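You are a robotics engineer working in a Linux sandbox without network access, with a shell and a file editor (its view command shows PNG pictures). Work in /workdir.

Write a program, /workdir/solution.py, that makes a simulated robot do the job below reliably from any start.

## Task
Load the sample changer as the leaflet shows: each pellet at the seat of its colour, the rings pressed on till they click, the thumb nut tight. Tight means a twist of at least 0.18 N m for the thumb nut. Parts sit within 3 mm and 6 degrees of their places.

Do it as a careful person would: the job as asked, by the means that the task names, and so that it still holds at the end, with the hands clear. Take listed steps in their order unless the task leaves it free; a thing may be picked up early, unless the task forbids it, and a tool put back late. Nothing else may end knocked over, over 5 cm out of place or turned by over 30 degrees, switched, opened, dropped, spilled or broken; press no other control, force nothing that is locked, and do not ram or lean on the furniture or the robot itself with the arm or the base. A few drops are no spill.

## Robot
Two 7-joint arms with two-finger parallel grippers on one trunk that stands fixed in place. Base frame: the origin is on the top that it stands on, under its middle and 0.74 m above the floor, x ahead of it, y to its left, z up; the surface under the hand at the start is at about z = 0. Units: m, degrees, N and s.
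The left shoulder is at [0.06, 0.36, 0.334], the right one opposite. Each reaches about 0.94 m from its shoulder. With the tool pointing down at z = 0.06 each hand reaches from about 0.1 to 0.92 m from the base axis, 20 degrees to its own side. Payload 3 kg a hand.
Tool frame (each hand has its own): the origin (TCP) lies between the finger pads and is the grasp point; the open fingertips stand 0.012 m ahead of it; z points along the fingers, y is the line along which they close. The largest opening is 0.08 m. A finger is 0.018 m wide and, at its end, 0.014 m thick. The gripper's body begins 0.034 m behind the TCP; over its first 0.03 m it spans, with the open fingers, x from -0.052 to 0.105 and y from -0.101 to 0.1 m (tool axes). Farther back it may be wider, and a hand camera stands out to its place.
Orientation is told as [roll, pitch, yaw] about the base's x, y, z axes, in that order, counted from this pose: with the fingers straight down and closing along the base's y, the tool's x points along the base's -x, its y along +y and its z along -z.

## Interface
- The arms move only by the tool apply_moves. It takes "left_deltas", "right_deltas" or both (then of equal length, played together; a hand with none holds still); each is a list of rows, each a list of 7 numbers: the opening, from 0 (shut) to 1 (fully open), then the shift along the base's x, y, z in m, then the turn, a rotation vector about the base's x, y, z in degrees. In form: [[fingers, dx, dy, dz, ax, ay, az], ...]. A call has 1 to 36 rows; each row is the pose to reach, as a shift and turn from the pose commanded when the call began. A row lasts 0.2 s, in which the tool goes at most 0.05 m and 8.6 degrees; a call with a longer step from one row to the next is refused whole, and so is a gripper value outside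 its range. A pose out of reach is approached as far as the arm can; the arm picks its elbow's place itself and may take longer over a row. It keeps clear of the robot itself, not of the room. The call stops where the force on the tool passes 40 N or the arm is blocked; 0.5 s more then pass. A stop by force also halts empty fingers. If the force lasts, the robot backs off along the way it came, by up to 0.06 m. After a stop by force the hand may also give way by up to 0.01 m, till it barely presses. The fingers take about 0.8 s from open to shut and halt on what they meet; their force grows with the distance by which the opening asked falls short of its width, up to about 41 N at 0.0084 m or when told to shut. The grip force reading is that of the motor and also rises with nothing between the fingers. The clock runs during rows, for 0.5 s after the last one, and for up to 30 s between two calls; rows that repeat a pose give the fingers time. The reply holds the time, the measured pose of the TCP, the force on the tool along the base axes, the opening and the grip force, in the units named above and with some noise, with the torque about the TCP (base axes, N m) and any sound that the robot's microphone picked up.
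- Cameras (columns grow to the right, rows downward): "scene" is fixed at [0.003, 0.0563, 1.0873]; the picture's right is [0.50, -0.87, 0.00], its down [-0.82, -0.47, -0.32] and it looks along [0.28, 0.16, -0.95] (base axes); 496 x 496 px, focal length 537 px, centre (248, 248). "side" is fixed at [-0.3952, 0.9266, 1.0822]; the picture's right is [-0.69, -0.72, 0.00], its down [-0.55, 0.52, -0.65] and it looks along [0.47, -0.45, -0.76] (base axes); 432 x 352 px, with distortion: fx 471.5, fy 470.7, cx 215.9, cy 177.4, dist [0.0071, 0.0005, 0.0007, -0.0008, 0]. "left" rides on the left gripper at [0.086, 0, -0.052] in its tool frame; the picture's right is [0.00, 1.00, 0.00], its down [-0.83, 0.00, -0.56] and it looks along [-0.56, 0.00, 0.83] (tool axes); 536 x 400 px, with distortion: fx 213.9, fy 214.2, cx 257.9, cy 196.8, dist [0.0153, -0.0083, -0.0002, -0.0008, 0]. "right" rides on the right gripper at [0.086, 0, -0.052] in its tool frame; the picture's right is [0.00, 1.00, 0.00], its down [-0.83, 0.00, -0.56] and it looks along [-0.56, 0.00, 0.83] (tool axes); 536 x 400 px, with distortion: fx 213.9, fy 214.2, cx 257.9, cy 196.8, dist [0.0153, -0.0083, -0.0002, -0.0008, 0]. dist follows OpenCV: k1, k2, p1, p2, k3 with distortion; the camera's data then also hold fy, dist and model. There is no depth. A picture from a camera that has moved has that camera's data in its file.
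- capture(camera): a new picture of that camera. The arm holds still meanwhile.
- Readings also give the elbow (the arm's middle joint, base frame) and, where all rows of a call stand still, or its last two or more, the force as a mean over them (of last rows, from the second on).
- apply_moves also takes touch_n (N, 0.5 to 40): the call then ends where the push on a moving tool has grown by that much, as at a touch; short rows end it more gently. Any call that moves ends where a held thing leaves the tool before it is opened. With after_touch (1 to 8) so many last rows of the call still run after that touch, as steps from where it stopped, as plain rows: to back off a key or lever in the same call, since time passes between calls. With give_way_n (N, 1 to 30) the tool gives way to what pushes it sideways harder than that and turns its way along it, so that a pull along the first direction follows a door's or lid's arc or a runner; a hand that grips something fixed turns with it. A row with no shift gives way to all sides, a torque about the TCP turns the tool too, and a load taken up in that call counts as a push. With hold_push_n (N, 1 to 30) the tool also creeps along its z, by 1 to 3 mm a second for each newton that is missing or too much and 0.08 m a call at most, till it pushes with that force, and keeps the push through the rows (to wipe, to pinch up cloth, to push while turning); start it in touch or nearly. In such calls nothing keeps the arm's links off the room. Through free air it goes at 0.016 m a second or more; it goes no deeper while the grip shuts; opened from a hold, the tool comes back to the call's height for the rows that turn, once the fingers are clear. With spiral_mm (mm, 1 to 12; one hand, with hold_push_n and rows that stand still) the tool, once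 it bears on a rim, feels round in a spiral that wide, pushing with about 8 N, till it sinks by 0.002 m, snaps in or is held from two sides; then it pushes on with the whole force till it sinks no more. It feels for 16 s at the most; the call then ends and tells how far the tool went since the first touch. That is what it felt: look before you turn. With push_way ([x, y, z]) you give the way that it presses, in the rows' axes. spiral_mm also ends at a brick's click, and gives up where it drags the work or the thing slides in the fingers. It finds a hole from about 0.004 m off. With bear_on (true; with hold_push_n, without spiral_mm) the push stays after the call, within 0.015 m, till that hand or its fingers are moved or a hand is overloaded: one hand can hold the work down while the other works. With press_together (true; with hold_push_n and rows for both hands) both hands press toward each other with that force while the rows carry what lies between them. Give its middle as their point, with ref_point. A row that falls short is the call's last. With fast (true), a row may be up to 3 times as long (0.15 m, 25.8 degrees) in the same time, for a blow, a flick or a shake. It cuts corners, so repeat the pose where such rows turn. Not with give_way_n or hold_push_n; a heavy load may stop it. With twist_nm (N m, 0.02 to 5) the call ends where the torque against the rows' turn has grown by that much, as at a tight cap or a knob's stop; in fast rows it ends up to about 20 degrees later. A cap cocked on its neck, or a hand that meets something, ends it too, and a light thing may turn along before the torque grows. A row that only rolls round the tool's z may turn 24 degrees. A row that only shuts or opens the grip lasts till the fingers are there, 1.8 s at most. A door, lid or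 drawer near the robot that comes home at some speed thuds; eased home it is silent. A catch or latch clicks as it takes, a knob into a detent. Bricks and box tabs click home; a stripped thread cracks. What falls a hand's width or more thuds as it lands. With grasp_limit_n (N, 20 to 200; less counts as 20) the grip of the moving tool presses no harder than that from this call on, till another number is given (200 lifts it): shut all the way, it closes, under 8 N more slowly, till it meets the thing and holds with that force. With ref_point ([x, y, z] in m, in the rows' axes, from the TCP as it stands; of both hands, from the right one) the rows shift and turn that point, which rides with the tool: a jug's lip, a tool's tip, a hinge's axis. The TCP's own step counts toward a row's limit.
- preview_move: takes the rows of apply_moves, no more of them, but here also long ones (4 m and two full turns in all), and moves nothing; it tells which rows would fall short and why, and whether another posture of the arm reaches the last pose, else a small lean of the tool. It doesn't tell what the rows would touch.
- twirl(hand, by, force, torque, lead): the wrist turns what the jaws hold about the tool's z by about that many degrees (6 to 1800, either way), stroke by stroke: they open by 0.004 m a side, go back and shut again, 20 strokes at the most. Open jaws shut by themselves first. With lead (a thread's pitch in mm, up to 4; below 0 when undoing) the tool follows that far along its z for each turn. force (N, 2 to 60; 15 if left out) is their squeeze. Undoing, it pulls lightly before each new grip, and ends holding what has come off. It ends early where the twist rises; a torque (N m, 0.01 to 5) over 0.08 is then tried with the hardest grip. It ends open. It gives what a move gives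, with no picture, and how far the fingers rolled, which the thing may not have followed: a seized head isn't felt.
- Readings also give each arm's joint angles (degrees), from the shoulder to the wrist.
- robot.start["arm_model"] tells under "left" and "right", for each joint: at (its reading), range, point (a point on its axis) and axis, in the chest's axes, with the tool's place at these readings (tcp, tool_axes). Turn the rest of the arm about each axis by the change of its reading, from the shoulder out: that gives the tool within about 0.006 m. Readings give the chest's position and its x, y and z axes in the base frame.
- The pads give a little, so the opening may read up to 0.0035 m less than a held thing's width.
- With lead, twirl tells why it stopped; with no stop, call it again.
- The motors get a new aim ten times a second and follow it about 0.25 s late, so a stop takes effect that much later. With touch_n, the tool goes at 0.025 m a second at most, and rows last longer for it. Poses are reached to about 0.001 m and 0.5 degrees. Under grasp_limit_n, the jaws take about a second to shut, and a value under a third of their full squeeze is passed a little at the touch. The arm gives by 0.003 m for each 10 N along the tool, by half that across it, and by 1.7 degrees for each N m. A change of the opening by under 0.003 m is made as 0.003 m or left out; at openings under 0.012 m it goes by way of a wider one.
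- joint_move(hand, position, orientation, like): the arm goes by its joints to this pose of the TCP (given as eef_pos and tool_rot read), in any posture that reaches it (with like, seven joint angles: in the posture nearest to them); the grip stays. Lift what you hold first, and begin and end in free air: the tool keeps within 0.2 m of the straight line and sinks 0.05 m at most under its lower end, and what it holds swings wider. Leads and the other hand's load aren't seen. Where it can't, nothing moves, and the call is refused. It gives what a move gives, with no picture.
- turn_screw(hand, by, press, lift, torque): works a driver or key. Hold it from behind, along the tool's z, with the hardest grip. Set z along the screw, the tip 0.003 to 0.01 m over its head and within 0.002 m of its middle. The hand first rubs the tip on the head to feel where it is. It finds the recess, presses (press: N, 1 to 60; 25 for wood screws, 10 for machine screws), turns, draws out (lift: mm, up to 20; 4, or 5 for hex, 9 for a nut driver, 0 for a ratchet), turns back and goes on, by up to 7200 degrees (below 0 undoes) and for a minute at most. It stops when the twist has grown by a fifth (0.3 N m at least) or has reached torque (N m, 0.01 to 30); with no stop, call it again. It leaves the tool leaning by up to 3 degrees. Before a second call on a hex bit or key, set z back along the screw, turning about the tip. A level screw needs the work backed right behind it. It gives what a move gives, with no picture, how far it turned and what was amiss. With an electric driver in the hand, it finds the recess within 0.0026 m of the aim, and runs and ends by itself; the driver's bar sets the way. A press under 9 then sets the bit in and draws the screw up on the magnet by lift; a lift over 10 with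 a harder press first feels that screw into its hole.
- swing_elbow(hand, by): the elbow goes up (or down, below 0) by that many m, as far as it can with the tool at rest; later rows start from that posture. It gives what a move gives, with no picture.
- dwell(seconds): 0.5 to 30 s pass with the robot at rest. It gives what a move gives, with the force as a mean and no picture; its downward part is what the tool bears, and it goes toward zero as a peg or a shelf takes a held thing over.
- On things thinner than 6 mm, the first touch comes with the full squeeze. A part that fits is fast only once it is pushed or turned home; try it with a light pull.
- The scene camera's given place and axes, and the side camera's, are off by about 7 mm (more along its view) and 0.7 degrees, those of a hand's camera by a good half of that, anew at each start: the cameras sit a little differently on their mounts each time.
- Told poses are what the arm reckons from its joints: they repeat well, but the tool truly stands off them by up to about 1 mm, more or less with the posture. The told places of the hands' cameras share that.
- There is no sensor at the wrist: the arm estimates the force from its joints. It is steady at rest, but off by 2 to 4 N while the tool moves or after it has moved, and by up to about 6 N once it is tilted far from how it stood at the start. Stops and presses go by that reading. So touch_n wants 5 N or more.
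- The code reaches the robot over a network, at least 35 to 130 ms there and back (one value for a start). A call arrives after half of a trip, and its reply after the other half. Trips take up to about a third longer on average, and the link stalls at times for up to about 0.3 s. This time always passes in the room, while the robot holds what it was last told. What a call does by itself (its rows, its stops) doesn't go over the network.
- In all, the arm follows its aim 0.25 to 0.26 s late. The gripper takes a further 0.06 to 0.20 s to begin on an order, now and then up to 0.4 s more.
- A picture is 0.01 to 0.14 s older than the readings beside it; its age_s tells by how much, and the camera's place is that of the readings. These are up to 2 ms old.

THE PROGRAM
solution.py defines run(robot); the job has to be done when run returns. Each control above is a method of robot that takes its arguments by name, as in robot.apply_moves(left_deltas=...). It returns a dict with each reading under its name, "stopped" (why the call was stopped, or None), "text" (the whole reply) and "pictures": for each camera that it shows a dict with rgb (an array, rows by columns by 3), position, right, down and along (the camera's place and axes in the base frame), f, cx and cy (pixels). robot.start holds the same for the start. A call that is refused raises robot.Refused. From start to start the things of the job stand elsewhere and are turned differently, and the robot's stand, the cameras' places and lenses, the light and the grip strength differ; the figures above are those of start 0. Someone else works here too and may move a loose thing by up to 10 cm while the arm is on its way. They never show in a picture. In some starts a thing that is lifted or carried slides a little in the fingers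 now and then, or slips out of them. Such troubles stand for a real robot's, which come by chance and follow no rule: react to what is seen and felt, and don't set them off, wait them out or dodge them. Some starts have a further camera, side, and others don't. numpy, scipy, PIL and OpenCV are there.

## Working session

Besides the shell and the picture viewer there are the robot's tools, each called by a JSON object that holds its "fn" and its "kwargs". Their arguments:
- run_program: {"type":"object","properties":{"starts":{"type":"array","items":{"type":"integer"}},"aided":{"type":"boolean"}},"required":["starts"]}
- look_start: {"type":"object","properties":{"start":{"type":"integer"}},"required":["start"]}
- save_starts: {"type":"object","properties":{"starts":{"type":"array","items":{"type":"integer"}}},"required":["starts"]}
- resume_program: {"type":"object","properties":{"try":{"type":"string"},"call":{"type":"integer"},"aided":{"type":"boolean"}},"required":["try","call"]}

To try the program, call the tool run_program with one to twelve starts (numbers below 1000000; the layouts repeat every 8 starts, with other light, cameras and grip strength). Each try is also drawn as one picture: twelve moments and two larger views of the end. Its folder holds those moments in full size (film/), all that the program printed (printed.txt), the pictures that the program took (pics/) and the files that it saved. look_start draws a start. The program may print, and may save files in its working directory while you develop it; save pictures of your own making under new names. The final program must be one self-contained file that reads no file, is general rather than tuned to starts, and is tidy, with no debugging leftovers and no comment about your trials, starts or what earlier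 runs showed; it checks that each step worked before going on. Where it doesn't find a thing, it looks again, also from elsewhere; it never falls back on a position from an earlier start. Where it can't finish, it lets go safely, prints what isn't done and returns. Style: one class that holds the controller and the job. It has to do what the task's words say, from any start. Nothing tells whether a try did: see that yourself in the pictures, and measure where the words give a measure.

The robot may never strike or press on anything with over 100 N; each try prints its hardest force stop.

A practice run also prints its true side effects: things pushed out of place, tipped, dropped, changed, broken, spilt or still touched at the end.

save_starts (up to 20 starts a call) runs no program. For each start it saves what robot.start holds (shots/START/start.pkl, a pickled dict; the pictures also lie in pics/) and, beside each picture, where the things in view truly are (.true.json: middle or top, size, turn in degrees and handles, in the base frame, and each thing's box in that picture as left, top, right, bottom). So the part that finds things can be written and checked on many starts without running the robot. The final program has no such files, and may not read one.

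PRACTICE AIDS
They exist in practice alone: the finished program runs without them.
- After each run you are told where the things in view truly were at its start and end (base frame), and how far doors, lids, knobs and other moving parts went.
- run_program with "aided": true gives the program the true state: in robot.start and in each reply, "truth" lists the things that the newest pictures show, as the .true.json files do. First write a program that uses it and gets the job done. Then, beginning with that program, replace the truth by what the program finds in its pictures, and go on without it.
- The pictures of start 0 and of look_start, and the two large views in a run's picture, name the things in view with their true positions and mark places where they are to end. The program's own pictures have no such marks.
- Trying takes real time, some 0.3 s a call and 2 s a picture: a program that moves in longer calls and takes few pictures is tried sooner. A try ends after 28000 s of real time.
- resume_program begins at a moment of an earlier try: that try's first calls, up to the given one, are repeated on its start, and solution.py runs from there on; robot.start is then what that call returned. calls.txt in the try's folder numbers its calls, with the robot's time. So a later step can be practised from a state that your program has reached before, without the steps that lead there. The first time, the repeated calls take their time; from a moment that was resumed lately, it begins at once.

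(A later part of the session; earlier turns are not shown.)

```bash
cd /workdir; grep -n "tighten" runs/014_start4/log.txt | head; tail -n 110 runs/014_start4/log.txt | head -90 | cut -c1-230
```

```text
725:> tighten ()
727:! tighten the left arm finds no free way
728:> tighten ()
730:! tighten the left arm finds no free way
731:> tighten ()
733:! tighten the left arm finds no free way
734:> tighten ()
736:! tighten the left arm finds no free way
737:> tighten ()
739:! tighten the left arm finds no free way
   #493 t703 r1.0 apply r n1 g0.00 d[0. 0. 0.]  -> [180.1 -30.9  18.2] [-0.2 -0.1 31.4] F[ 1.6 -2.1  4.7] w0.0313  
   #494 t704 r1.9 apply r n4 g0.00 d[ 0.1  0.1 54.8]  -> [179.9 -31.2  72.4] [-0.3 -0.1 31.4] F[ 0.1  1.5 -1.3] w0.0313  
> place (right)
   #495 t706 r2.1 joint r dq[-1  0  1  0  0  0  0]  -> [244.3  88.  103.1] [-0.2  0.1 29.7] F[-0.9 -1.1 -2.5] w0.0313  
   #496 t708 r1.8 joint r dq[-1  0  1  0  0  0  0]  -> [307.5 186.  148. ] [ 0.   0.  27.7] F[-0.2  0.4 -0.9] w0.0313  
   #497 t709 r1.3 joint r dq[-1  0  1  0 -1  0  0]  -> [349.4 239.  138.8] [-0.1  0.1 26.9] F[-1.3 -0.3 -0.6] w0.0313  
 = measure_grip (view499, {kind=cover colour=grey grip=[ 0.0003 -0.     -0.0181  0.    ] site=5 tries=1}) -> ([ 0.0002  0.0003 -0.0181 -0.0001], 0.5123) cpu0.1
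 = fit_changer (view499, [0.3485 0.2385 1.0385 0.    ]) -> ([ 0.3484  0.2392  1.0376 -0.0001], 0.7911) cpu0.0
   #500 t711 r1.4 apply r n1 g0.00 d[ -0.7  -0.  -15. ] {'touch_n': 8} -> [347.9 238.8 123.8] [ 0.2  0.  26.6] F[-0.5  1.7  0.7] w0.0313  
   #501 t713 r1.6 apply r n4 g0.00 d[  0.3   0.1 -11.8] {'touch_n': 8} -> [347.8 238.8 111.7] [ 0.2  0.  26.6] F[-1.4  1.5  0.6] w0.0313  
   #502 t715 r2.6 apply r n10 g0.00 d[  0.   0. -11.] {'touch_n': 8} -> [347.5 238.9 101.2] [ 0.2  0.  26.6] F[-0.2  0.2  0.2] w0.0313  
   #503 t717 r1.8 apply r n4 g0.00 d[  0.    0.  -14.8] {'touch_n': 8} -> [348.6 238.5  86.9] [ 0.2 -0.1 26.6] F[-0.6 -1.1  0.3] w0.0313  
   #504 t719 r4.0 apply r n8 g0.00 d[ 0.   0.  -8.5] {'touch_n': 8} -> [348.5 238.7  82.1] [ 0.1  0.  26.6] F[-0.9 -0.2  2.3] w0.0313 STOP stopped in row 8 (right hand): the force on the tool changed by as much as was asked; the c
   #505 t721 r1.8 apply r n1 g0.50 d[0. 0. 0.]  -> [348.5 238.7  82. ] [ 0.1  0.  26.6] F[-0.7  0.2  1.7] w0.0394  
   #506 t722 r0.9 apply r n4 g0.50 d[ 0.  0. 57.]  -> [347.8 238.9 139. ] [ 0.1  0.  26.6] F[0.  0.9 0.3] w0.0394  
 = fit_changer (view508, [0.3484 0.2392 1.0376 0.    ]) -> ([ 0.3483  0.2391  1.0381 -0.0003], 0.8024) cpu0.0
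 = fit_part ((view508), cover) -> ([0.3483 0.2392 0.0641], 0.633) cpu0.0
 = fit_part ((view508), cover) -> ([0.3482 0.2391 0.0643], 0.6124) cpu0.0
 = fit_part ((view508), cover) -> ([0.3481 0.239  0.0662], 0.2362) cpu0.0
 = inspect (right, cover) -> [0.3483 0.2392 0.0641] cpu0.1
state 508
 = choose (nut, (5)) -> (right, {kind=nut colour=black foot=[ 0.054  -0.0925  0.    ] score=0.1547 missed=0 error=0.01053}, 0, 5) cpu1.0
> take (right, {kind=nut colour=black foot=[ 0.054  -0.0925  0.    ] score=0.1547 missed=0 error=0.01053}, 0, 5)
   #509 t725 r1.1 apply r n1 g0.55 d[0. 0. 0.]  -> [347.8 239.1 139. ] [ 0.1  0.  26.6] F[0.  0.8 0.6] w0.0442  
   #510 t727 r1.2 joint r dq[-1  0  1  0 -1  0  1]  -> [357.2 196.9 138.1] [-19.6 -21.1  48.5] F[2.  1.7 2.8] w0.0442  
   #511 t729 r1.3 joint r dq[-1 -1  2  0 -2  1  1]  -> [320.9 158.1 138.6] [-28.  -26.5  70.9] F[0.8 1.9 0.8] w0.0442  
   #512 t730 r0.9 joint r dq[ 1  0 -1  1  4  0 -3]  -> [245.1  77.  137.3] [-22.9 -22.3  85.7] F[1.1 0.  0.6] w0.0442  
   #513 t732 r0.9 joint r dq[ 2 -5 -1 -2 -8  4  7]  -> [149.7 -58.2 142.5] [ -6.  -11.7  91. ] F[0.8 1.3 1.3] w0.0442  
   #514 t734 r1.0 joint r dq[-6 -5  6 -2 -9  5  9]  -> [ 54.  -92.3  70.9] [ -0.2   0.2 120.2] F[1.3 1.5 0.2] w0.0442  
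 = take_stock (view516) right {'cup': 0, 'pellet': 0, 'ring': 0, 'spacer': 0, 'cover': 0, 'nut': 1}
! take the nut isn't where it was seen
state 516
> look_elsewhere ()
   #517 t738 r1.5 joint r dq[ 0 -1  0  0 -1  0  1]  -> [185.1 -87.7 152.6] [-12.1  -2.  101.2] F[-0.9  0.7  0.2] w0.0442  
   #518 t739 r1.1 joint r dq[-1 -3  1  2  6  3 -7]  -> [218.4  31.4 136.8] [-24.4 -12.2 109.2] F[-0.9  0.   2.6] w0.0442  
   #519 t741 r0.9 joint r dq[0 0 0 0 0 0 0]  -> [282.8  74.4 193.8] [-31.4  -6.3 106.3] F[-1.4  0.7 -1.2] w0.0442  
   #520 t743 r0.9 joint r dq[-1  0  1  0  0 -1  0]  -> [308.   40.2 278.3] [-20.5   3.6 106.2] F[1.  2.  1.6] w0.0442  
   #521 t744 r1.0 joint r dq[-2  0  2  0  1  0 -1]  -> [243.5 -17.9 376.1] [  0.   -0.1 123.9] F[ 1.  -0.1  0.3] w0.0442  
 = look_elsewhere  -> view523 cpu0.9
 = take_stock (view523) right {'cup': 0, 'pellet': 0, 'ring': 0, 'spacer': 0, 'cover': 0, 'nut': 1}
 = choose (nut, (5)) -> (right, {kind=nut colour=black foot=[ 0.0521 -0.0918  0.    ] score=0.1717 missed=0 error=0.003436}, 0, 5) cpu2.0
> take (right, {kind=nut colour=black foot=[ 0.0521 -0.0918  0.    ] score=0.1717 missed=0 error=0.003436}, 0, 5)
   #524 t748 r0.9 apply r n1 g0.55 d[0. 0. 0.]  -> [243.9 -17.7 376.2] [  0.1   0.  123.8] F[ 1.  -0.2  0.1] w0.0442  
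   #525 t750 r1.1 joint r dq[-5  1  5  0  2  0 -1]  -> [306.4  54.2 248.7] [-21.7  -0.6 101.3] F[ 0.3  0.7 -0.3] w0.0442  
   #526 t752 r1.3 joint r dq[-5 -1  5  0 -3  1  2]  -> [248.8  68.1 156.9] [-25.1 -15.9  99.5] F[2.1 0.6 2.2] w0.0442  
   #527 t754 r1.2 joint r dq[ 0  2 -1  1  3 -2 -3]  -> [169.5 -30.9 149.2] [ -7.4 -13.3  90.1] F[ 1.3  2.9 -0.1] w0.0442  
   #528 t755 r1.3 joint r dq[-1 -2  1  0 -2  2  2]  -> [ 51.8 -91.9  70.9] [ -0.1  -0.1 121.1] F[3.3 0.9 1.9] w0.0442  
 = take_stock (view530) right {'cup': 0, 'pellet': 0, 'ring': 0, 'spacer': 0, 'cover': 0, 'nut': 1}
 = fit_part ((view530), nut) -> ([ 0.0516 -0.088   0.0002], 0.6129) cpu0.0
   #531 t758 r1.0 apply r n1 g0.55 d[ -0.4   3.8 -26.8] {'touch_n': 8} -> [ 52.2 -87.8  44.6] [  0.2  -0.1 121.1] F[ 1.2 -1.7  1.8] w0.0442  
   #532 t761 r1.4 apply r n10 g0.55 d[ -0.4  -0.1 -28.3] {'touch_n': 8} -> [ 51.6 -88.5  15.5] [  0.2  -0.1 121.2] F[-0.2 -0.8  1.9] w0.0442  
 = fit_part ((view534), nut) -> ([ 0.0516 -0.0881  0.0003], 0.6906) cpu0.0
   #535 t764 r1.4 apply r n1 g0.00 d[0. 0. 0.]  -> [ 51.5 -88.2  15.7] [  0.2  -0.1 121.1] F[-0.2 -0.8  1.8] w0.0286  
   #536 t765 r1.9 apply r n4 g0.00 d[ 0.1  0.2 55.5]  -> [ 51.  -88.1  70.9] [  0.2  -0.1 121.1] F[ 1.3 -0.5  0.3] w0.0286  
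> place (right)
   #537 t768 r3.0 joint r dq[ 3  1 -3  0 -1 -1  2]  -> [122.4 -51.8  92.5] [ -4.4 -11.  112. ] F[-1.1  1.   0.2] w0.0286  
   #538 t769 r2.1 joint r dq[-4 -1  3  0  2  1 -2]  -> [206.5 -25.   81.5] [-13.9  -7.8 106.2] F[ 0.   1.1 -1. ] w0.0282  
   #539 t770 r2.4 joint r dq[-1  0  1  0 -1  0  1]  -> [218.2  36.3  93.7] [-15.3  -6.8  96.4] F[-0.4  1.2  1.1] w0.0282  
   #540 t772 r2.5 joint r dq[-2  0  2  0 -2  0  1]  -> [327.6 146.8 120.9] [-16.8   6.2 111.3] F[ 0.2 -0.6 -0.6] w0.0282  
   #541 t774 r2.4 joint r dq[ 1  0 -1  0  1  0  0]  -> [348.4 238.7 142.6] [ -0.1   0.  134.6] F[ 2.2 -0.3 -0.3] w0.0282  
 = measure_grip (view543, {kind=nut colour=black grip=[ 0.     -0.     -0.0154  0.    ] site=5 tries=1}) -> ([-0.0009  0.0001 -0.0178  0.0031], 0.8987) cpu0.1
 = fit_changer (view543, [0.3483 0.2391 1.0381 0.    ]) -> ([0.3475 0.2385 1.0395 0.    ], 0.772) cpu0.0
   #544 t777 r1.5 apply r n1 g0.00 d[ -1.4   0.3 -18.9] {'touch_n': 8} -> [347.2 239.1 123.8] [  0.2  -0.4 134.5] F[1.3 1.1 1.3] w0.0282  
   #545 t778 r1.7 apply r n4 g0.00 d[ -0.2   0.  -12. ] {'touch_n': 8} -> [347.1 239.  111.6] [  0.2  -0.4 134.6] F[-0.9  0.   2.5] w0.0282  
   #546 t780 r2.7 apply r n9 g0.00 d[ 0.   0.  -8.8] {'touch_n': 6} -> [347.2 239.1 107.4] [  0.2  -0.3 134.5] F[ 0.7 -0.6  1.7] w0.0282 STOP stopped in row 6 (right hand): the force on the tool changed by as much as was asked; th
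   #547 t786 r12.8 apply r n29 g0.00 d[0. 0. 0.] {'hold_push_n': 5, 'ref_point': [0.00046956460693287533, -0.0006880382005489717, -0.0]} -> [348.4 237.7 106.8] [  0.1  -0.4 -37.3] F[ 0.6 -0.7  7.9] w0.0282  
   #548 t788 r1.8 apply r n1 g0.47 d[0. 0. 0.]  -> [348.3 237.6 106.7] [  0.1  -0.4 -37.4] F[-1.7  0.6  2. ] w0.0381  
   #549 t789 r0.7 apply r n3 g0.47 d[ 0.   0.  35.9]  -> [347.6 238.1 141.6] [  0.1  -0.4 -37.4] F[ 1.3  0.1 -1.2] w0.0381  
 = fit_changer (view551, [0.3475 0.2385 1.0395 0.    ]) -> ([0.3485 0.2383 1.0396 0.0001], 0.8143) cpu0.0
 = fit_part ((view551), nut) -> ([0.3483 0.2384 0.0813], 0.3985) cpu0.0
 = fit_part ((view551), nut) -> ([0.3483 0.2383 0.0834], 0.2785) cpu0.0
 = fit_part ((view551), nut) -> ([0.3483 0.2383 0.0889], 0.641) cpu0.0
 = fit_part ((view551), nut) -> ([0.3483 0.2384 0.089 ], 0.6399) cpu0.0
 = fit_part ((view551), nut) -> ([0.3482 0.2384 0.0891], 0.6542) cpu0.0
 = fit_part ((view551), nut) -> ([0.3483 0.2385 0.0904], 0.2059) cpu0.0
 = inspect (right, nut) -> [0.3482 0.2384 0.0891] cpu0.1
> tighten ()
   #552 t791 r0.7 apply l n1 g0.52 d[0. 0. 0.]  -> [507.1 841.7 440. ] [   0.1   -0.1 -156.3] F[-0.1 -1.1 -0.1] w0.0422  
! tighten the left arm finds no free way
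> tighten ()
   #553 t792 r0.5 apply l n1 g0.52 d[0. 0. 0.]  -> [507.1 841.7 440. ] [   0.1   -0.1 -156.3] F[-0.1 -1.2 -0.2] w0.0422  
! tighten the left arm finds no free way
> tighten ()
   #554 t793 r0.6 apply l n1 g0.52 d[0. 0. 0.]  -> [507.1 841.7 440. ] [   0.1   -0.1 -156.3] F[-0.1 -1.1 -0.2] w0.0422  
! tighten the left arm finds no free way
> tighten ()
   #555 t794 r0.5 apply l n1 g0.52 d[0. 0. 0.]  -> [507.1 841.7 440. ] [   0.1   -0.1 -156.3] F[-0.1 -1.1 -0.1] w0.0422  
! tighten the left arm finds no free way
> tighten ()
   #556 t795 r0.5 apply l n1 g0.52 d[0. 0. 0.]  -> [507.1 841.7 440. ] [   0.1   -0.1 -156.3] F[-0.2 -1.2 -0.2] w0.0422  
```

View /workdir/runs/014_start4/film.png

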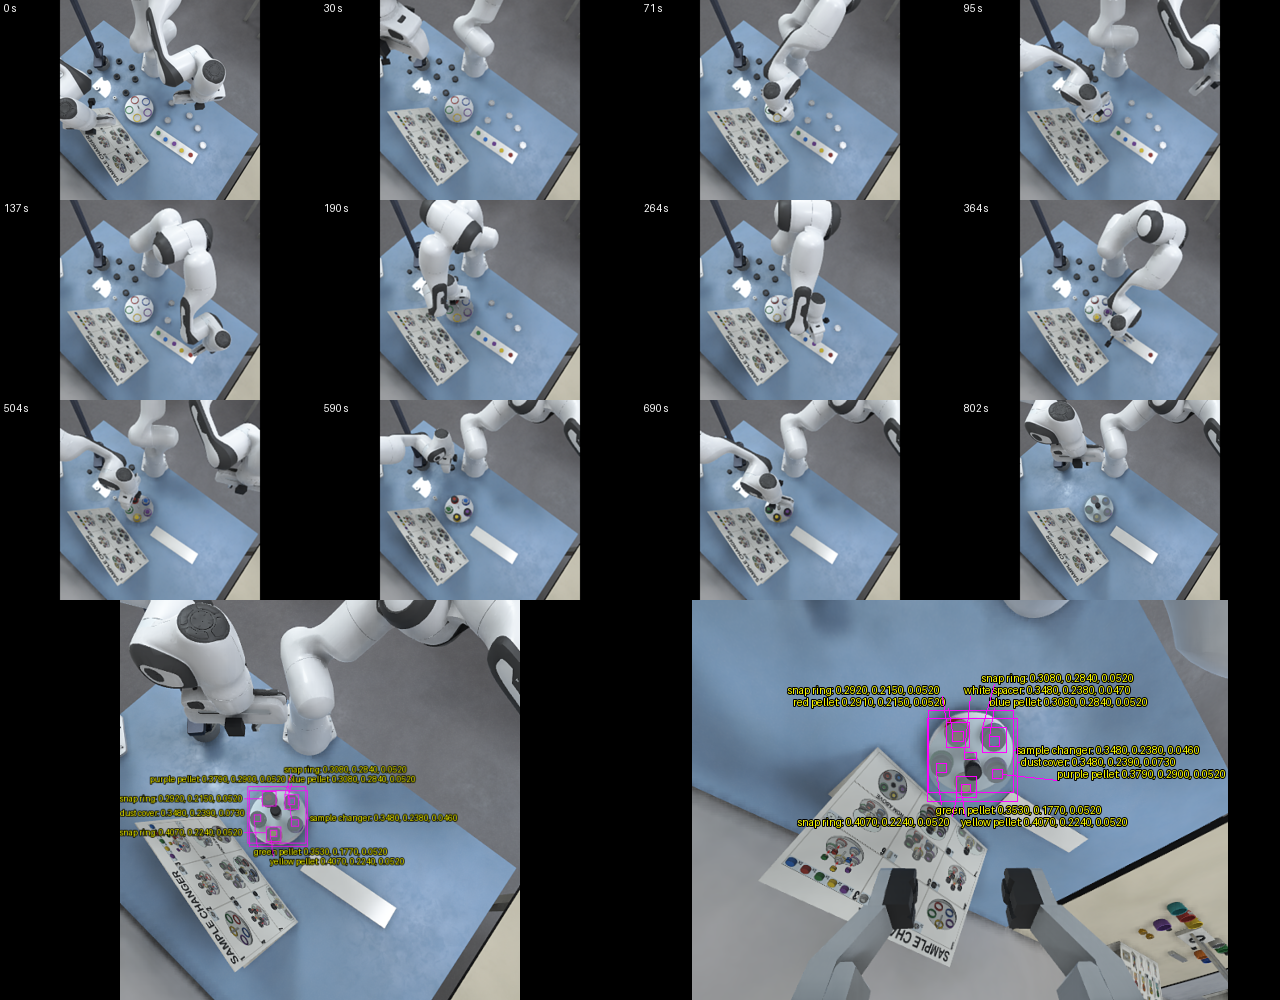

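```bash
cd /workdir; cat src/e_plan.py
```

```text
    # ---------------------------------------------------------------- free room

    def other(self, arm):
        return self.arms[HANDS[arm.name == HANDS[0]]]

    def load_balls(self, held, sheet=True):
        """Balls that fill a held part, in the tool frame."""
        shape = SHAPES[held.kind]
        size = min(shape.radius, shape.height / 2 + 0.003)
        centres = [self.circle(shape.radius - 0.85 * size, z, 8)[0]
                   for z in np.linspace(0.6 * size, shape.height - 0.6 * size, 1 + round(shape.height / 0.015))]
        if held.kind == "cover" and sheet:
            centres += [self.circle(radius, 0.004, round(radius * 330))[0] for radius in (0.038, 0.06, 0.079)]
        centres = self.held_points(held.grip, np.vstack(centres)) @ TOOL_DOWN
        return np.c_[centres, np.full(len(centres), size)]

    def body(self, arm, q, width, held=None):
        """Centres and radii of the balls round an arm with its fingers and its load."""
        centres, radii = self.balls(arm, q)
        pos, rot = self.tool_pose(arm, q)
        more = np.vstack([self.finger_balls(width)] + ([self.load_balls(held)] if held else []))
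        ends = pos[:, None] + more[:, :3] @ rot.transpose(0, 2, 1)
        return np.concatenate([centres, ends], 1), np.r_[radii, more[:, 3]]

    def columns(self, without=None):
        """All that stands on the table, but for the leaflet, as upright cylinders (x, y, radius, top)."""
        columns = []
        for part in self.parts:
            if part is not without:
                shape, (x, y, z) = SHAPES[part.kind], part.foot
                columns.append([x, y, shape.radius + min(part.error, 0.004), z + shape.height])
                if part.kind == "cover":
                    columns.append([x, y, COVER_RADIUS, z + 0.004])
        if self.changer is not None:
            x, y = self.changer.pose[:2]
            top = SHAPES["cover"].rest + 0.004 if "cover" in self.sites[5] else SEAT_TOP
            columns += [[x, y, PLATE_RADIUS, top], *self.changer_columns(self.changer.pose)]
        return np.reshape(columns, (-1, 4))

    @staticmethod
    def ball_gap(centres, radii, others, sizes):
        """Per posture, the least gap between its balls and some fixed ones."""
        gaps = (cdist(centres.reshape(-1, 3), others) - sizes).min(1).reshape(centres.shape[:2])
        return (gaps - radii).min(1)

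    def arm_gap(self, arm, centres, radii):
        """Per posture of the other arm's balls, the room to spare toward this arm as it stands."""
        own, sizes = self.body(arm, arm.q[None], arm.width, arm.held)
        return self.ball_gap(centres, radii, own[0], self.padded(sizes))

    @staticmethod
    def padded(radii):
        """The radii of an arm's balls with the room that the other arm leaves round them."""
        return radii + np.where(np.arange(len(radii)) < ELBOW_BALL, BODY_MARGIN, ARM_MARGIN)

    def gaps(self, arm, q, width, held=None, without=None, working=False):
        """Per posture, the room to spare toward the robot and the room, and the gap to the job's things.

        While working, the other arm counts as out of the way and the fingertips may skim what is below them.
        """
        centres, radii = self.body(arm, q, width, held)
        other, hand = self.other(arm), len(ARM_BALLS)
        fixed = np.vstack([STAND_BALLS, other.foot, arm.foot[arm.foot[:, 2] < 0.15]])
        spare = [self.ball_gap(centres[:, ELBOW_BALL:], radii[ELBOW_BALL:], fixed[:, :3], fixed[:, 3]) - BODY_MARGIN]
        if not working:
            spare.append(self.arm_gap(other, centres, radii))
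        between = np.linalg.norm(centres[:, WRIST_BALL:, None] - centres[:, None, :11], axis=3)
        spare.append((between - radii[WRIST_BALL:, None] - radii[:11]).min((1, 2)) - BODY_MARGIN)
        local = (centres - self.table.centre) @ self.table.axes
        bottoms = centres[..., 2] - radii
        spare.append((TABLE_SIZE[0] / 2 - local[..., 0] - radii).min(1) - WALL_MARGIN)
        overhang = (abs(local[..., :2]) - np.array(TABLE_SIZE) / 2).max(2)
        spare.append(np.maximum(0.16 - overhang, np.minimum(bottoms - 0.28, 0.5 - overhang)).min(1))
        spare.append(bottoms[:, ELBOW_BALL:hand].min(1) - 0.05)
        wide, deep, high = LEAFLET_SIZE
        if self.leaflet is None:
            beyond = np.maximum(bottoms - high - 0.01, -0.1 - local[..., 0] - radii)
            spare.append(beyond[:, ELBOW_BALL:].min(1) - LEAFLET_MARGIN)
        else:
            x, y, z = np.moveaxis((centres - self.leaflet.foot) @ self.leaflet.axes, 2, 0)
            slope = np.max([(z * deep - x * high) / np.hypot(deep, high), z - high, x - deep - 0.04], 0)
            side = abs(y) - wide / 2
            outside = np.hypot(slope.clip(0), side.clip(0)) + np.maximum(slope, side).clip(None, 0)
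            spare.append((outside - radii).min(1) - LEAFLET_MARGIN)
        columns = np.vstack([[0, 0, 9, 0 if working else SHAPES["spacer"].height], self.columns(without)])
        fingers = hand + len(HAND_BALLS)
        centres[:, fingers:fingers + 2 * len(FINGER_BALLS), 2] += 0.007 * working
        ends = centres[:, 18:].reshape(-1, 3)
        side, above = cdist(ends[:, :2], columns[:, :2]) - columns[:, 2], ends[:, 2:] - columns[:, 3]
        outside = (np.hypot(side.clip(0), above.clip(0)) + np.maximum(side, above).clip(None, 0)).min(1)
        return np.min(spare, 0), (outside.reshape(len(q), len(radii) - 18) - radii[18:]).min(1)

    # ---------------------------------------------------------------- planning

    def strain(self, arm, q):
        """How awkward postures are: near a joint's stop, near a singular pose, or with the elbow swung far."""
        weakest = np.linalg.svd(self.jacobian(q) * np.repeat([1, 0.3], 3)[:, None], compute_uv=False)[:, -1]
        return (3 * (1 - self.leeway(arm, q) / 0.3).clip(0) ** 2 + 4 * (1 - weakest / 0.09).clip(0) ** 2
                + 0.4 * abs(q[:, 4]) + 0.2 * abs(q[:, 2]))

    def approaches(self, arm, foot, grip, width, rise, held=None, without=None, slant=False):
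        """Postures from which the hand can come down by rise till a gripped part stands at foot.

        It comes straight down, or with slant along the fingers. Gives the postures above and below,
        and what each costs, the cheapest first.
        """
        lean = -grip[3]
        if abs(lean) < 0.05:
            top = self.rolled(arm, self.postures(arm, foot + (rise - grip[2]) * UP, TOOL_DOWN))
        else:
            tools = [self.attitude(yaw, lean) for yaw in np.radians(np.arange(0, 360, 10))]
            top = np.vstack([self.postures(arm, foot + rise * (-tool[:, 2] if slant else UP)
                                           - tool @ TOOL_DOWN @ grip[:3], tool, 0.4) for tool in tools])
        way = self.tool_pose(arm, top)[1][:, :, 2] if slant else -UP
        return self.descents(arm, top, rise * way, width, held, without)

    def descents(self, arm, top, way, width, held=None, without=None):
        """Those of the postures from which a straight way down is free; as approaches."""
        middle = self.follow(arm, top, way / 2, 2)
        bottom = self.follow(arm, middle, way / 2, 2)
        drift = self.tool_pose(arm, bottom)[0] - self.tool_pose(arm, top)[0] - way
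        good = (np.minimum(self.leeway(arm, top), self.leeway(arm, bottom)) > 0.035)
        good &= (np.linalg.norm(drift, axis=1) < 0.004) & (abs(bottom - top).max(1) < 0.6)
        spare, gap = np.ones(len(top)), np.ones(len(top))
        for q, load in ((bottom, None), (top, held), (middle, None)):
            if good.any():
                more = self.gaps(arm, q[good], width, load, without, working=True)
                spare[good], gap[good] = np.minimum(spare[good], more[0]), np.minimum(gap[good], more[1])
                good &= (spare > 0) & (gap > 0.001)
        top, bottom, spare, gap = top[good], bottom[good], spare[good], gap[good]
        cost = self.strain(arm, bottom) + 3 * (1 - spare / 0.05).clip(0) ** 2 + 3 * (1 - gap / 0.008).clip(0) ** 2
        cost += 6 * (self.distances(top, arm.shunned) < 0.3).any(1)
        order = np.argsort(cost)
        return Bag(top=top[order], bottom=bottom[order], cost=cost[order])

    @staticmethod
    def distances(first, second):
        return cdist(first * JOINT_WEIGHTS, second * JOINT_WEIGHTS)

    def stations(self, arm):
        """Postures with the tool pointing down, spread over the arm's reach: to pass, to look and to wait."""
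        if arm.stations is None:
            found = []
            while len(found) < 600:
                away, angle = self.random.uniform(0.12, 0.72), self.random.uniform(-np.pi, np.pi)
                pos = np.array([away * np.cos(angle), away * np.sin(angle), self.random.uniform(0.09, 0.48)])
                pos[:2] += arm.shoulder[:2]
                if self.on_table(pos) or (away < 0.4 and pos[2] > 0.33):
                    q = self.postures(arm, pos, TOOL_DOWN)
                    q[:, 6] = self.random.uniform(arm.low[6] + 0.3, arm.high[6] - 0.3, len(q))
                    found += list(q[np.argsort(self.strain(arm, q) + self.random.uniform(0, 2.5, len(q)))[:2]])
            arm.stations = np.array(found)
        return arm.stations

    def passage(self, arm, ends, slack):
        """A function that tells, per pair of postures, what share of the straight joint move between them is free.

        Near the given ends of a route, less room will do. The slack is how much more than there the tool may lean;
        it also limits how high a part is carried.
        """
        width = max(arm.width, arm.fingers * FULL_OPENING)
        spare, gap = self.gaps(arm, ends, width, arm.held)
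        pos, rot = self.tool_pose(arm, ends)
        steepest = np.arccos(-rot[:, 2, 2].clip(-1, 1)).max() + slack
        highest = pos[:, 2].max() + (0.6 * slack ** 2 if arm.held else 1)

        def free(q):
            near = (1 - self.distances(q, ends) / 0.3).clip(0)
            least_spare = 0.012 + (near * (spare - 0.016)).clip(None, 0).min(1)
            least_gap = 0.018 + (near * (gap - 0.022)).clip(None, 0).min(1)
            has_spare, has_gap = self.gaps(arm, q, width, arm.held)
            pos, rot = self.tool_pose(arm, q)
            modest = (-rot[:, 2, 2] > np.cos(steepest)) & (pos[:, 2] < highest)
            return (has_spare > least_spare) & (has_gap > least_gap) & modest

        def advance(first, second):
            first, way = np.broadcast_arrays(first, second - first)
            steps = 0.025 / (np.linalg.norm(way * JOINT_WEIGHTS, axis=1) + 1e-9)
            shares, going = np.zeros(len(way)), np.arange(len(way))
            while len(going):
                ahead = (shares[going, None] + steps[going, None] * np.arange(1, 9)).clip(0, 1)
                q = first[going, None] + ahead[..., None] * way[going, None]
                passed = free(q.reshape(-1, 7)).reshape(-1, 8).cumprod(1)
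                shares[going] = np.maximum(shares[going], (ahead * passed).max(1))
                going = going[(passed[:, -1] > 0) & (shares[going] < 1)]
            return shares

        return advance

    def waypoints(self, arm, trees, effort):
        """Postures to grow the search trees toward: first the goals, then detours over the direct way, then any."""
        start, goal = trees[0].q[0], trees[1].q[0]
        if effort == 0:
            return trees[1].q[:4]
        if effort < 3:
            line = np.linspace(start, goal, 5)
            line = np.vstack([line, np.c_[line[1:4, :6], [start[6], start[6], goal[6]]]])
            return np.vstack([self.follow(arm, line, rise * effort ** 2 * UP, 6) for rise in (0.03, 0.06)])
        grown = np.vstack([self.random.choice(tree.q, 7) for tree in trees])
        grown = self.follow(arm, grown + self.random.normal(0, 0.25, grown.shape), 0.05 * UP)
        return np.vstack([grown, self.random.choice(self.stations(arm), 12), self.random.uniform(
            arm.low, arm.high, (3, 7))])

    def route(self, arm, goals, costs, slack, patience):
        """Postures to pass on straight joint moves to one of some goals, the cheapest first; or None."""
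        advance = self.passage(arm, np.vstack([arm.q, goals]), slack)
        trees = [Bag(q=arm.q[None], parent=[-1], cost=np.zeros(1)), Bag(q=goals, parent=[-1] * len(goals), cost=costs)]
        for effort in range(patience):
            targets = self.waypoints(arm, trees, effort).clip(arm.low + 0.04, arm.high - 0.04)
            tips = {}
            for side in (0, 1) if effort % 2 == 0 else (1, 0):
                tree = trees[side]
                near = (self.distances(targets, tree.q) + (0.9 if effort < 3 else 0.05) * tree.cost).argmin(1)
                shares = advance(tree.q[near], targets)
                targets = tree.q[near] + shares[:, None] * (targets - tree.q[near])
                lengths = np.linalg.norm((targets - tree.q[near]) * JOINT_WEIGHTS, axis=1)
                tips[side] = len(tree.q) + np.arange(len(targets))
                tree.q, tree.cost = np.vstack([tree.q, targets]), np.r_[tree.cost, tree.cost[near] + lengths + 0.05]
                tree.parent += list(near)
            if (shares == 1).any():
                best = np.where(shares == 1, trees[0].cost[tips[0]] + trees[1].cost[tips[1]], np.inf).argmin()
                halves = [self.branch(trees[side], tips[side][best]) for side in (0, 1)]
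                path = halves[0][::-1] + halves[1][1:]
                return self.shortened(self.shortened(path[::-1], advance)[::-1], advance)[1:]
        return None

    @staticmethod
    def branch(tree, node):
        """The postures from a node of a search tree back to its root."""
        path = []
        while node >= 0:
            path.append(tree.q[node])
            node = tree.parent[node]
        return path

    @staticmethod
    def shortened(path, advance):
        """A path with its corners cut."""
        kept, rest = [path[0]], np.array(path[1:])
        while len(rest):
            skip = np.flatnonzero(advance(kept[-1], rest) == 1).max(initial=0)
            corner = rest[skip]
            rest = rest[skip + 1:]
            if len(rest):
                beyond = np.linspace(corner, rest[0], 6)[:-1]
                corner = beyond[np.flatnonzero(advance(kept[-1], beyond) == 1).max(initial=0)]
            kept.append(corner)
        return kept
```

```bash
cd /workdir; cat src/d_find.py
```

```text
    # ---------------------------------------------------------------- fitting outlines

    def nearest_edges(self, view, pixels, normals, reach, rising=False):
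        """The strongest edge within reach of each pixel along its normal, and its contrast.

        With rising, only steps from a deep colour to a pale one count.
        """
        offsets = np.arange(-reach - 1.5, reach + 1.6, 0.5)
        profile = self.sample(view.smooth, pixels[:, None] + normals[:, None] * offsets[:, None])
        if rising:
            profile = profile.min(2)
            steps = profile[:, 4:] - profile[:, :-4]
        else:
            steps = np.linalg.norm(profile[:, 4:] - profile[:, :-4], axis=2) / np.sqrt(3)
        offsets, rows = offsets[2:-2], np.arange(len(pixels))
        peaks = (steps[:, 1:-1] >= steps[:, 2:]) & (steps[:, 1:-1] > steps[:, :-2])
        best = 1 + (peaks * steps[:, 1:-1] * np.exp(-0.7 * (offsets[1:-1] / reach) ** 2)).argmax(1)
        before, peak, after = steps[rows, best - 1], steps[rows, best], steps[rows, best + 1]
        shift = offsets[best] + 0.25 * ((before - after) / np.minimum(before - 2 * peak + after, -1e-6)).clip(-1, 1)
        found = pixels + normals * shift[:, None]
        floor = 3 + 0.04 * profile.reshape(len(pixels), -1).mean(1)
        contrast = np.where(peaks[rows, best - 1] & (self.sample(view.clear, found) > 0.99), peak, 0)
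        return found, (contrast / floor - 1).clip(0, 1)

    def fit(self, views, outline, image_of, guess, spread, reaches, rising=False):
        """Fits a model's parameters to the edges in some views.

        outline(view, parameters) gives the model's edge points and their directions in its own frame,
        image_of(view, parameters, points) their pixels; spread is how far each parameter may be off.
        Returns the parameters, the share of the unhidden outline that lies on edges, and their errors.
        """
        guess, spread = np.array(guess, float), np.array(spread, float)
        best = guess
        for reach in reaches:
            matches, seen = [], 0
            for view in views:
                points, directions = outline(view, best)
                pixels = image_of(view, best, points)
                along = image_of(view, best, points + 1e-3 * directions) - pixels
                normals = along[:, ::-1] * [-1, 1] / (np.linalg.norm(along, axis=1)[:, None] + 1e-9)
                found, weights = self.nearest_edges(view, pixels, normals, reach, rising)
                seen += (self.sample(view.clear, pixels) > 0.99).sum()
                use = weights > 0
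                matches.append((view, points[use], found[use], normals[use], weights[use]))
            weights = np.concatenate([match[4] for match in matches])

            def misses(parameters):
                return np.concatenate([((image_of(view, parameters, points) - found) * normals).sum(1)
                                       for view, points, found, normals, _ in matches])

            scale = max(0.35, reach / 4)
            for _ in range(4):
                miss = misses(best)
                slopes = np.stack([(misses(best + step) - miss) * 1e3 for step in np.diag(spread) * 1e-3], 1)
                trust = weights / (1 + (miss / scale) ** 2) / (9 * scale ** 2)
                normal = slopes.T @ (slopes * trust[:, None]) + np.eye(len(best))
                best = best - spread * np.linalg.solve(normal, slopes.T @ (trust * miss) + (best - guess) / spread)
        support = (weights * (abs(misses(best)) < 0.8)).sum() / max(seen, 20)
        return best, support, spread * np.sqrt(np.diag(np.linalg.inv(normal)))

    @staticmethod
    def circle(radius, z, count=48):
        """Points of a level circle about the origin, and their anticlockwise directions."""
        angles = np.linspace(0, 2 * np.pi, count, endpoint=False)
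        out = np.c_[np.cos(angles), np.sin(angles), np.zeros(count)]
        return out * radius + z * UP, np.cross(UP, out)

    @staticmethod
    def screened(eye, points, columns):
        """Whether upright cylinders (x, y, radius, top) stand between an eye and the points."""
        columns = np.reshape(columns, (-1, 4))
        sight = eye - points
        rise = (columns[:, 3] - points[:, 2:]) / np.maximum(sight[:, 2:], 1e-6)
        offsets = columns[:, :2] - points[:, None, :2]
        nearest = np.einsum("nck,nk->nc", offsets, sight[:, :2]) / ((sight[:, :2] ** 2).sum(1)[:, None] + 1e-9)
        gaps = offsets - np.minimum(nearest.clip(0), rise)[..., None] * sight[:, None, :2]
        return ((rise > 0) & (np.linalg.norm(gaps, axis=2) < columns[:, 2])).any(1)

    @staticmethod
    def hue_and_chroma(rgb):
        rgb = np.asarray(rgb, np.float32)
        hsv = cv2.cvtColor(rgb.reshape(-1, 1, 3), cv2.COLOR_RGB2HSV).reshape(rgb.shape)
        return hsv[..., 0], hsv[..., 1] * hsv[..., 2] / (hsv[..., 2] + 10)

    @staticmethod
    def hue_gaps(hue):
        return abs((np.asarray(hue)[..., None] - list(HUES.values()) + 180) % 360 - 180)

    # ---------------------------------------------------------------- the changer

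    def seat_centres(self, pose=(0, 0, 0)):
        angles = pose[2] + np.arange(5) * 2 * np.pi / 5
        return np.c_[pose[0] + SEAT_CIRCLE * np.cos(angles), pose[1] + SEAT_CIRCLE * np.sin(angles), np.zeros(5)]

    def changer_columns(self, pose=(0, 0, 0)):
        """The stud and what the changer holds so far, as upright cylinders (x, y, radius, top)."""
        columns = [[pose[0], pose[1], 0.004, STUD_TOP]]
        for site, centre in zip(self.sites, [*self.seat_centres(pose), pose]):
            columns += [[centre[0], centre[1], SHAPES[kind].radius, SHAPES[kind].rest + SHAPES[kind].height]
                        for kind in site]
        return np.array(columns)

    def changer_outline(self, view, pose):
        """The borders of the coloured seats that show, each running with the colour on its left."""
        eye = (view.pos - [pose[0], pose[1], 0]) @ self.turn("z", pose[2])
        points, directions = [], []
        for site, centre in zip(self.sites, self.seat_centres()):
            for radius, outward in [(SEAT_OUTER, 1)] + ([] if site else [(SEAT_INNER, -1)]):
                rim, along = self.circle(radius, 0)
                wall_shows = outward * ((eye - centre - rim) * rim).sum(1) > 0
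                points.append(centre + rim + np.outer(np.where(wall_shows, PLATE_TOP, SEAT_TOP), UP))
                directions.append(outward * along)
        points, directions = np.vstack(points), np.vstack(directions)
        shows = ~self.screened(eye, points, self.changer_columns() + [0, 0, 0.0015, 0])
        return points[shows], directions[shows]

    def image_of_changer(self, view, pose, points):
        return self.image_on_table(view, pose, points + pose[3] * UP)

    def fit_changer(self, view, pose, rough=False):
        """The changer's x, y, angle and apparent lift in one view, and the share of its outline that fits."""
        spread, reaches = ((0.005, 0.005, 0.05, 0.005), (5, 3, 2, 1.5)) if rough else (
            (0.002, 0.002, 0.02, 0.001), (3, 2, 1.5))
        pose, support, errors = self.fit([view], self.changer_outline, self.image_of_changer, pose, spread, reaches,
                                         rising=True)
        return pose, support * (errors[:2].max() < 0.4 * spread[0])

    def spot_changer(self, view, near=(0.3, 0), half=0.6):
        """Searches a view for five coloured rings round a middle; gives pose, support and colours, or None."""
        step = 0.002
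        points = self.grid(near, half, step, SEAT_TOP - 0.002)
        pixels = self.project(view, points)
        usable = (self.sample(view.clear, pixels) > 0.99) & (self.grain(view, points) < 0.0045)
        usable &= self.on_table(points) & ~self.behind_leaflet(view, points)
        chroma = self.hue_and_chroma(self.sample(view.smooth, pixels))[1]
        radii = np.linalg.norm(self.grid((0, 0), 0.032, step, 0), axis=2)
        band, around = (abs(radii - 0.023) < 0.0025), (abs(radii - 0.03) < 0.002)
        rings = cv2.filter2D(chroma, -1, (band / band.sum() - around / around.sum()).astype(np.float32))
        rings = maximum_filter(rings.clip(0, 0.25) * usable, 2)
        found = []
        for angle in np.radians(np.arange(0, 72, 3.0)):
            shifts = np.round(self.seat_centres((0, 0, angle))[:, :2] / step).astype(int)
            score = sum(np.roll(rings, (-dy, -dx), (0, 1)) for dx, dy in shifts)
            _, top, _, (col, row) = cv2.minMaxLoc(score)
            found.append((top, *points[row, col, :2], angle, 0.0))
        score, *pose = max(found)
        if score < 0.35:
            return None
        pose, support = self.fit_changer(view, pose, rough=True)
        rims = self.seat_centres()[:, None] + self.circle(0.023, SEAT_TOP)[0]
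        pixels = self.image_of_changer(view, pose, rims)
        hue, chroma = self.hue_and_chroma(self.sample(view.smooth, pixels))
        weights = (chroma - 0.2).clip(0) * (self.sample(view.clear, pixels) > 0.99)
        votes = ((self.hue_gaps(hue) < 22) * weights[..., None]).mean(1)
        _, order = linear_sum_assignment(votes, maximize=True)
        if support < 0.4 or (votes[np.arange(5), order] > 0.03).sum() < 4:
            return None
        return Bag(pose=pose, support=support, colours=[list(HUES)[i] for i in order])

    def calibrate(self, arm, views, pose):
        """Fits the hand camera's place on its mount together with the changer's pose; gives that pose."""
        def image_of(view, parameters, points):
            self.pose_camera(view, parameters[4:])
            return self.image_of_changer(view, parameters, points)

        both = np.r_[pose[:3], 0, arm.calibration]
        spread = np.r_[0.01, 0.01, 0.1, 1e-4, [0.005] * 3, [0.01] * 3]
        seats = self.seat_centres() + SEAT_TOP * UP
        first = least_squares(lambda change: np.concatenate(
            [(image_of(view, both + change * spread, seats) - view.seats).ravel() for view in views] + [change]),
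            np.zeros(10), loss="soft_l1").x
        both, _, _ = self.fit(views, self.changer_outline, image_of, both + first * spread, spread, (2.5, 2, 1.5),
                              rising=True)
        arm.calibration = both[4:]
        for view in views:
            self.pose_camera(view, arm.calibration)
        return both[:4]

    # ---------------------------------------------------------------- loose parts

    def part_outline(self, kind, eye):
        """The edges of a part that show from an eye, both counted from the middle of its foot."""
        shape = SHAPES[kind]
        distance = np.hypot(eye[0], eye[1]) + 1e-9
        points, directions = [], []
        for radius, z, side in shape.rims:
            rim, along = self.circle(radius, z, 20 + int(radius * 1500))
            facing = (rim[:, :2] @ eye[:2] - radius ** 2) / radius
            shows = (side * facing > 0) | (side == 0)
            points.append(rim[shows])
            directions.append(along[shows])
        if distance > 1.5 * shape.radius:
            heights = np.arange(0.002, shape.wall - 0.001, 0.003)
            for side in (1, -1):
                angle = np.arctan2(eye[1], eye[0]) + side * np.arccos(shape.radius / distance)
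                points.append(np.outer(heights, UP) + shape.radius * np.array([np.cos(angle), np.sin(angle), 0]))
                directions.append(np.tile(UP, (len(heights), 1)))
        return np.vstack(points), np.vstack(directions)

    def agreement(self, view, points, directions):
        """How well the picture's edges run along outlines (last axis but one), from -1 to 1."""
        pixels = self.project(view, points)
        along = self.project(view, points + 1e-3 * directions) - pixels
        along = along[..., 0] + 1j * along[..., 1]
        clear = self.sample(view.clear, pixels)
        match = -(self.sample(view.flow, pixels) * np.conj(along / (abs(along) + 1e-9)) ** 2).real
        return (match * clear).sum(-1) / np.maximum(clear.sum(-1), 0.7 * clear.shape[-1])

    def in_sight(self, view, points, grain=0.0045):
        """Whether a view shows points near the table's top well enough to find parts there."""
        flat = points.reshape(-1, 3)
        good = (self.sample(view.clear, self.project(view, flat)) > 0.99) & (self.grain(view, flat) < grain)
        good &= self.on_table(flat) & ~self.behind_leaflet(view, flat)
        if self.changer is not None:
            pose = self.changer.pose
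            columns = np.vstack([[pose[0], pose[1], PLATE_RADIUS, SEAT_TOP], self.changer_columns(pose)])
            good[good] = ~self.screened(view.pos, flat[good], columns)
        return good.reshape(points.shape[:-1])

    def chances(self, view):
        """Per cell of the table, how likely a view is to reveal a part that stands there."""
        return self.in_sight(view, self.cells) * ((0.005 - self.grain(view, self.cells)) / 0.003).clip(0, 0.9)

    def round_spots(self, view):
        """Places at the parts' height round which the edges run in circles."""
        step, level = 0.0016, 0.018
        shown = self.cells[self.in_sight(view, self.cells)]
        if not len(shown):
            return []
        low, high = shown.min(0) - 0.04, shown.max(0) + 0.04
        x, y = np.meshgrid(np.arange(low[0], high[0], step), np.arange(low[1], high[1], step))
        points = np.stack([x, y, np.full_like(x, level)], -1)
        pixels = self.project(view, points)
        floor = EDGE_FLOOR * step / self.grain(view, points).clip(0.7 * step, 2 * step)
        field = self.edge_field(self.sample(view.smooth, pixels), floor) * self.sample(view.clear, pixels)
        patch = self.grid((0, 0), 0.0256, step, 0) @ [1, 1j, 0]
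        score = 0
        for radius in (0.0115, 0.014, 0.017, 0.0205):
            band = np.exp(-((abs(patch) - radius) / 0.0015) ** 2)
            kernel = band / band.sum() * np.exp(2j * np.angle(patch))
            score = np.maximum(score, cv2.filter2D(field.real, -1, kernel.real)
                               + cv2.filter2D(field.imag, -1, kernel.imag))
        peaks = (score == maximum_filter(score, 9)) & (score > 0.27)
        spots = points[peaks][np.argsort(-score[peaks])]
        return spots[self.in_sight(view, spots)][:60]

    def colour_round(self, view, centre, radius):
        """The colours along a level circle, where the view shows it."""
        pixels = self.project(view, centre + self.circle(radius, 0, 24)[0])
        clear = self.sample(view.clear, pixels) > 0.5
        return self.sample(view.smooth, pixels[clear] if clear.any() else pixels)

    def colour_of(self, view, kind, foot):
        """The name of the colour that a part at this place has, or None if it can't be of that kind."""
        shape = SHAPES[kind]
        face = self.colour_round(view, foot + shape.height * UP, shape.face)
        hue, chroma = self.hue_and_chroma(np.median(face, 0))
        if kind == "pellet":
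            name = list(HUES)[self.hue_gaps(hue).argmin()]
            return name if self.hue_gaps(hue).min() < 28 and chroma > (0.38 if name == "blue" else 0.2) else None
        top = np.median(face.mean(1))
        middle = np.median(self.colour_round(view, foot + shape.height * UP, 0.001).mean(1))
        ground = np.percentile(self.colour_round(view, foot + 0.004 * UP, shape.radius + 0.011).mean(1), 65)
        if kind in ("ring", "nut"):
            return "black" if top < 0.7 * ground and chroma < 0.3 else None
        bored = middle < 0.88 * top
        return "grey" if top > 0.5 * ground and chroma < 0.24 and bored == (kind != "cup") else None

    def match_part(self, view, kind, foot, reach=3):
        """The best match for a kind of part within a few pixels of a place, or None."""
        grain = float(self.grain(view, foot))
        step = np.clip(grain, 0.0007, 0.0015)
        shifts = self.grid((0, 0), reach * step, step, 0).reshape(-1, 1, 3)
        points, directions = self.part_outline(kind, view.pos - foot)
        scores = self.agreement(view, foot + shifts + points, directions)
        foot = foot + shifts[scores.argmax(), 0]
        colour = self.colour_of(view, kind, foot) if scores.max() > 0.8 * SHAPES[kind].least else None
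        if colour is None:
            return None
        return Bag(kind=kind, colour=colour, foot=foot, score=scores.max() - SHAPES[kind].least, missed=0,
                   error=grain + self.camera_error(view))

    def camera_error(self, view):
        if view.name not in HANDS:
            return 0.018
        return 0.001 if self.arms[view.name].calibrated else 0.008

    def detect(self, view):
        """The loose parts that a view shows standing on the table or the card."""
        options = []
        for spot in self.round_spots(view):
            hue, chroma = self.hue_and_chroma(np.median(self.colour_round(view, spot - 0.012 * UP, 0.024), 0))
            on_card = not (chroma > 0.14 and abs(hue - HUES["blue"]) < 25)
            for kind, shape in SHAPES.items():
                base = CARD_TOP if kind == "pellet" and on_card else 0.0
                for level in (shape.height, min(shape.height, 0.018) - 0.005):
                    point = view.pos + (spot - view.pos) * (view.pos[2] - base - level) / (view.pos[2] - spot[2])
                    options.append(self.match_part(view, kind, point - level * UP))
        parts = []
        for part in sorted((part for part in options if part and part.score > 0),
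                           key=lambda part: -part.score - SHAPES[part.kind].least):
            if not any(self.overlap(part, other) for other in parts):
                parts.append(part)
        return parts

    @staticmethod
    def overlap(part, other):
        apart = np.linalg.norm(part.foot[:2] - other.foot[:2])
        return apart < SHAPES[part.kind].radius + SHAPES[other.kind].radius - 0.003

    def take_stock(self, view):
        """Brings the list of loose parts up to date with a view."""
        seen = self.detect(view)
        self.unseen *= 1 - self.chances(view)
        costs = np.array([[(np.linalg.norm(old.foot[:2] - new.foot[:2]) + 0.012 * (old.kind != new.kind))
                           / (0.022 + old.error + new.error) for new in seen] for old in self.parts])
        costs = costs.reshape(len(self.parts), len(seen))
        pairs = {i: j for i, j in zip(*linear_sum_assignment(costs.clip(0, 1))) if costs[i, j] < 1}
        for i, old in enumerate(self.parts):
            if i in pairs:
                new = seen[pairs[i]]
                moved = np.linalg.norm(old.foot[:2] - new.foot[:2]) > 2 * (old.error + new.error)
                if new.error < 1.2 * old.error or moved:
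                    vars(old).update(vars(new))
            elif self.in_sight(view, old.foot + self.circle(0.025 + old.error, 0.012, 10)[0], 0.0028).all():
                old.missed += 1
        self.parts = [part for part in self.parts if part.missed < 2
                      and np.linalg.norm(part.foot[:2] - self.changer.pose[:2]) > PLATE_RADIUS]
        self.parts += [new for j, new in enumerate(seen) if j not in pairs.values()
                       and not any(self.overlap(new, old) and old.error < new.error for old in self.parts)]

    def fit_part(self, views, kind, foot, spread=(0.002, 0.002, 0.0007)):
        """The middle of an upright part's foot by its edges, and the share of its outline that fits."""
        foot, support, _ = self.fit(views, lambda view, foot: self.part_outline(kind, view.pos - foot),
                                    lambda view, foot, points: self.project(view, foot + points),
                                    foot, spread, (3, 2, 1.5))
        return foot, support

    def held_points(self, grip, points):
        """A held part's points as seen from the TCP, in axes that are level while the tool points down.

        A grip is the middle of the part's foot in those axes, and its lean about the jaws' line.
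        """
        grip = np.asarray(grip)
        return points @ np.swapaxes(self.turn("y", grip[..., 3]), -1, -2) + grip[..., None, :3]

    def measure_grip(self, view, held):
        """How a part sits between the fingers, and the share of its outline that fits."""
        view = Bag(**vars(view) | {"clear": view.past_fingers})
        level = view.tool_rot @ TOOL_DOWN

        def outline(_, grip):
            eye = ((view.pos - view.tool_pos) @ level - grip[:3]) @ self.turn("y", grip[3])
            return self.part_outline(held.kind, eye)

        def image_of(_, grip, points):
            return self.project(view, view.tool_pos + self.held_points(grip, points) @ level.T)

        points, directions = outline(view, held.grip)
        grips = []
        for lean in np.radians([0, -4, 4, -8, 8, -12, 12, -17, 17, -23, 23]):
            for x, z, _ in self.grid((0, 0), 0.01, 0.001, 0).reshape(-1, 3):
                grips.append([*(self.turn("y", lean) @ held.grip[:3] + [x, 0, z]), held.grip[3] + lean])
        grips = np.array(grips)
        placed = self.held_points(grips, points) @ level.T
        ahead = self.held_points(grips, points + directions) @ level.T
        scores = self.agreement(view, view.tool_pos + placed, ahead - placed)
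        scores -= np.linalg.norm((grips - held.grip) * [6, 6, 6, 0.2], axis=1)
        grip, support, _ = self.fit([view], outline, image_of, grips[scores.argmax()],
                                    (0.0015, 0.0007, 0.0015, 0.03), (2.5, 2, 1.5))
        shift = image_of(view, grip, points) - image_of(view, held.grip, points)
        if abs(shift[:, 1]).max() < 2.2:
            grip, support, _ = self.fit([view], outline, image_of, held.grip, (0.0003, 0.0007, 0.0002, 0.003), (2, 1.5))
        return grip, support
```

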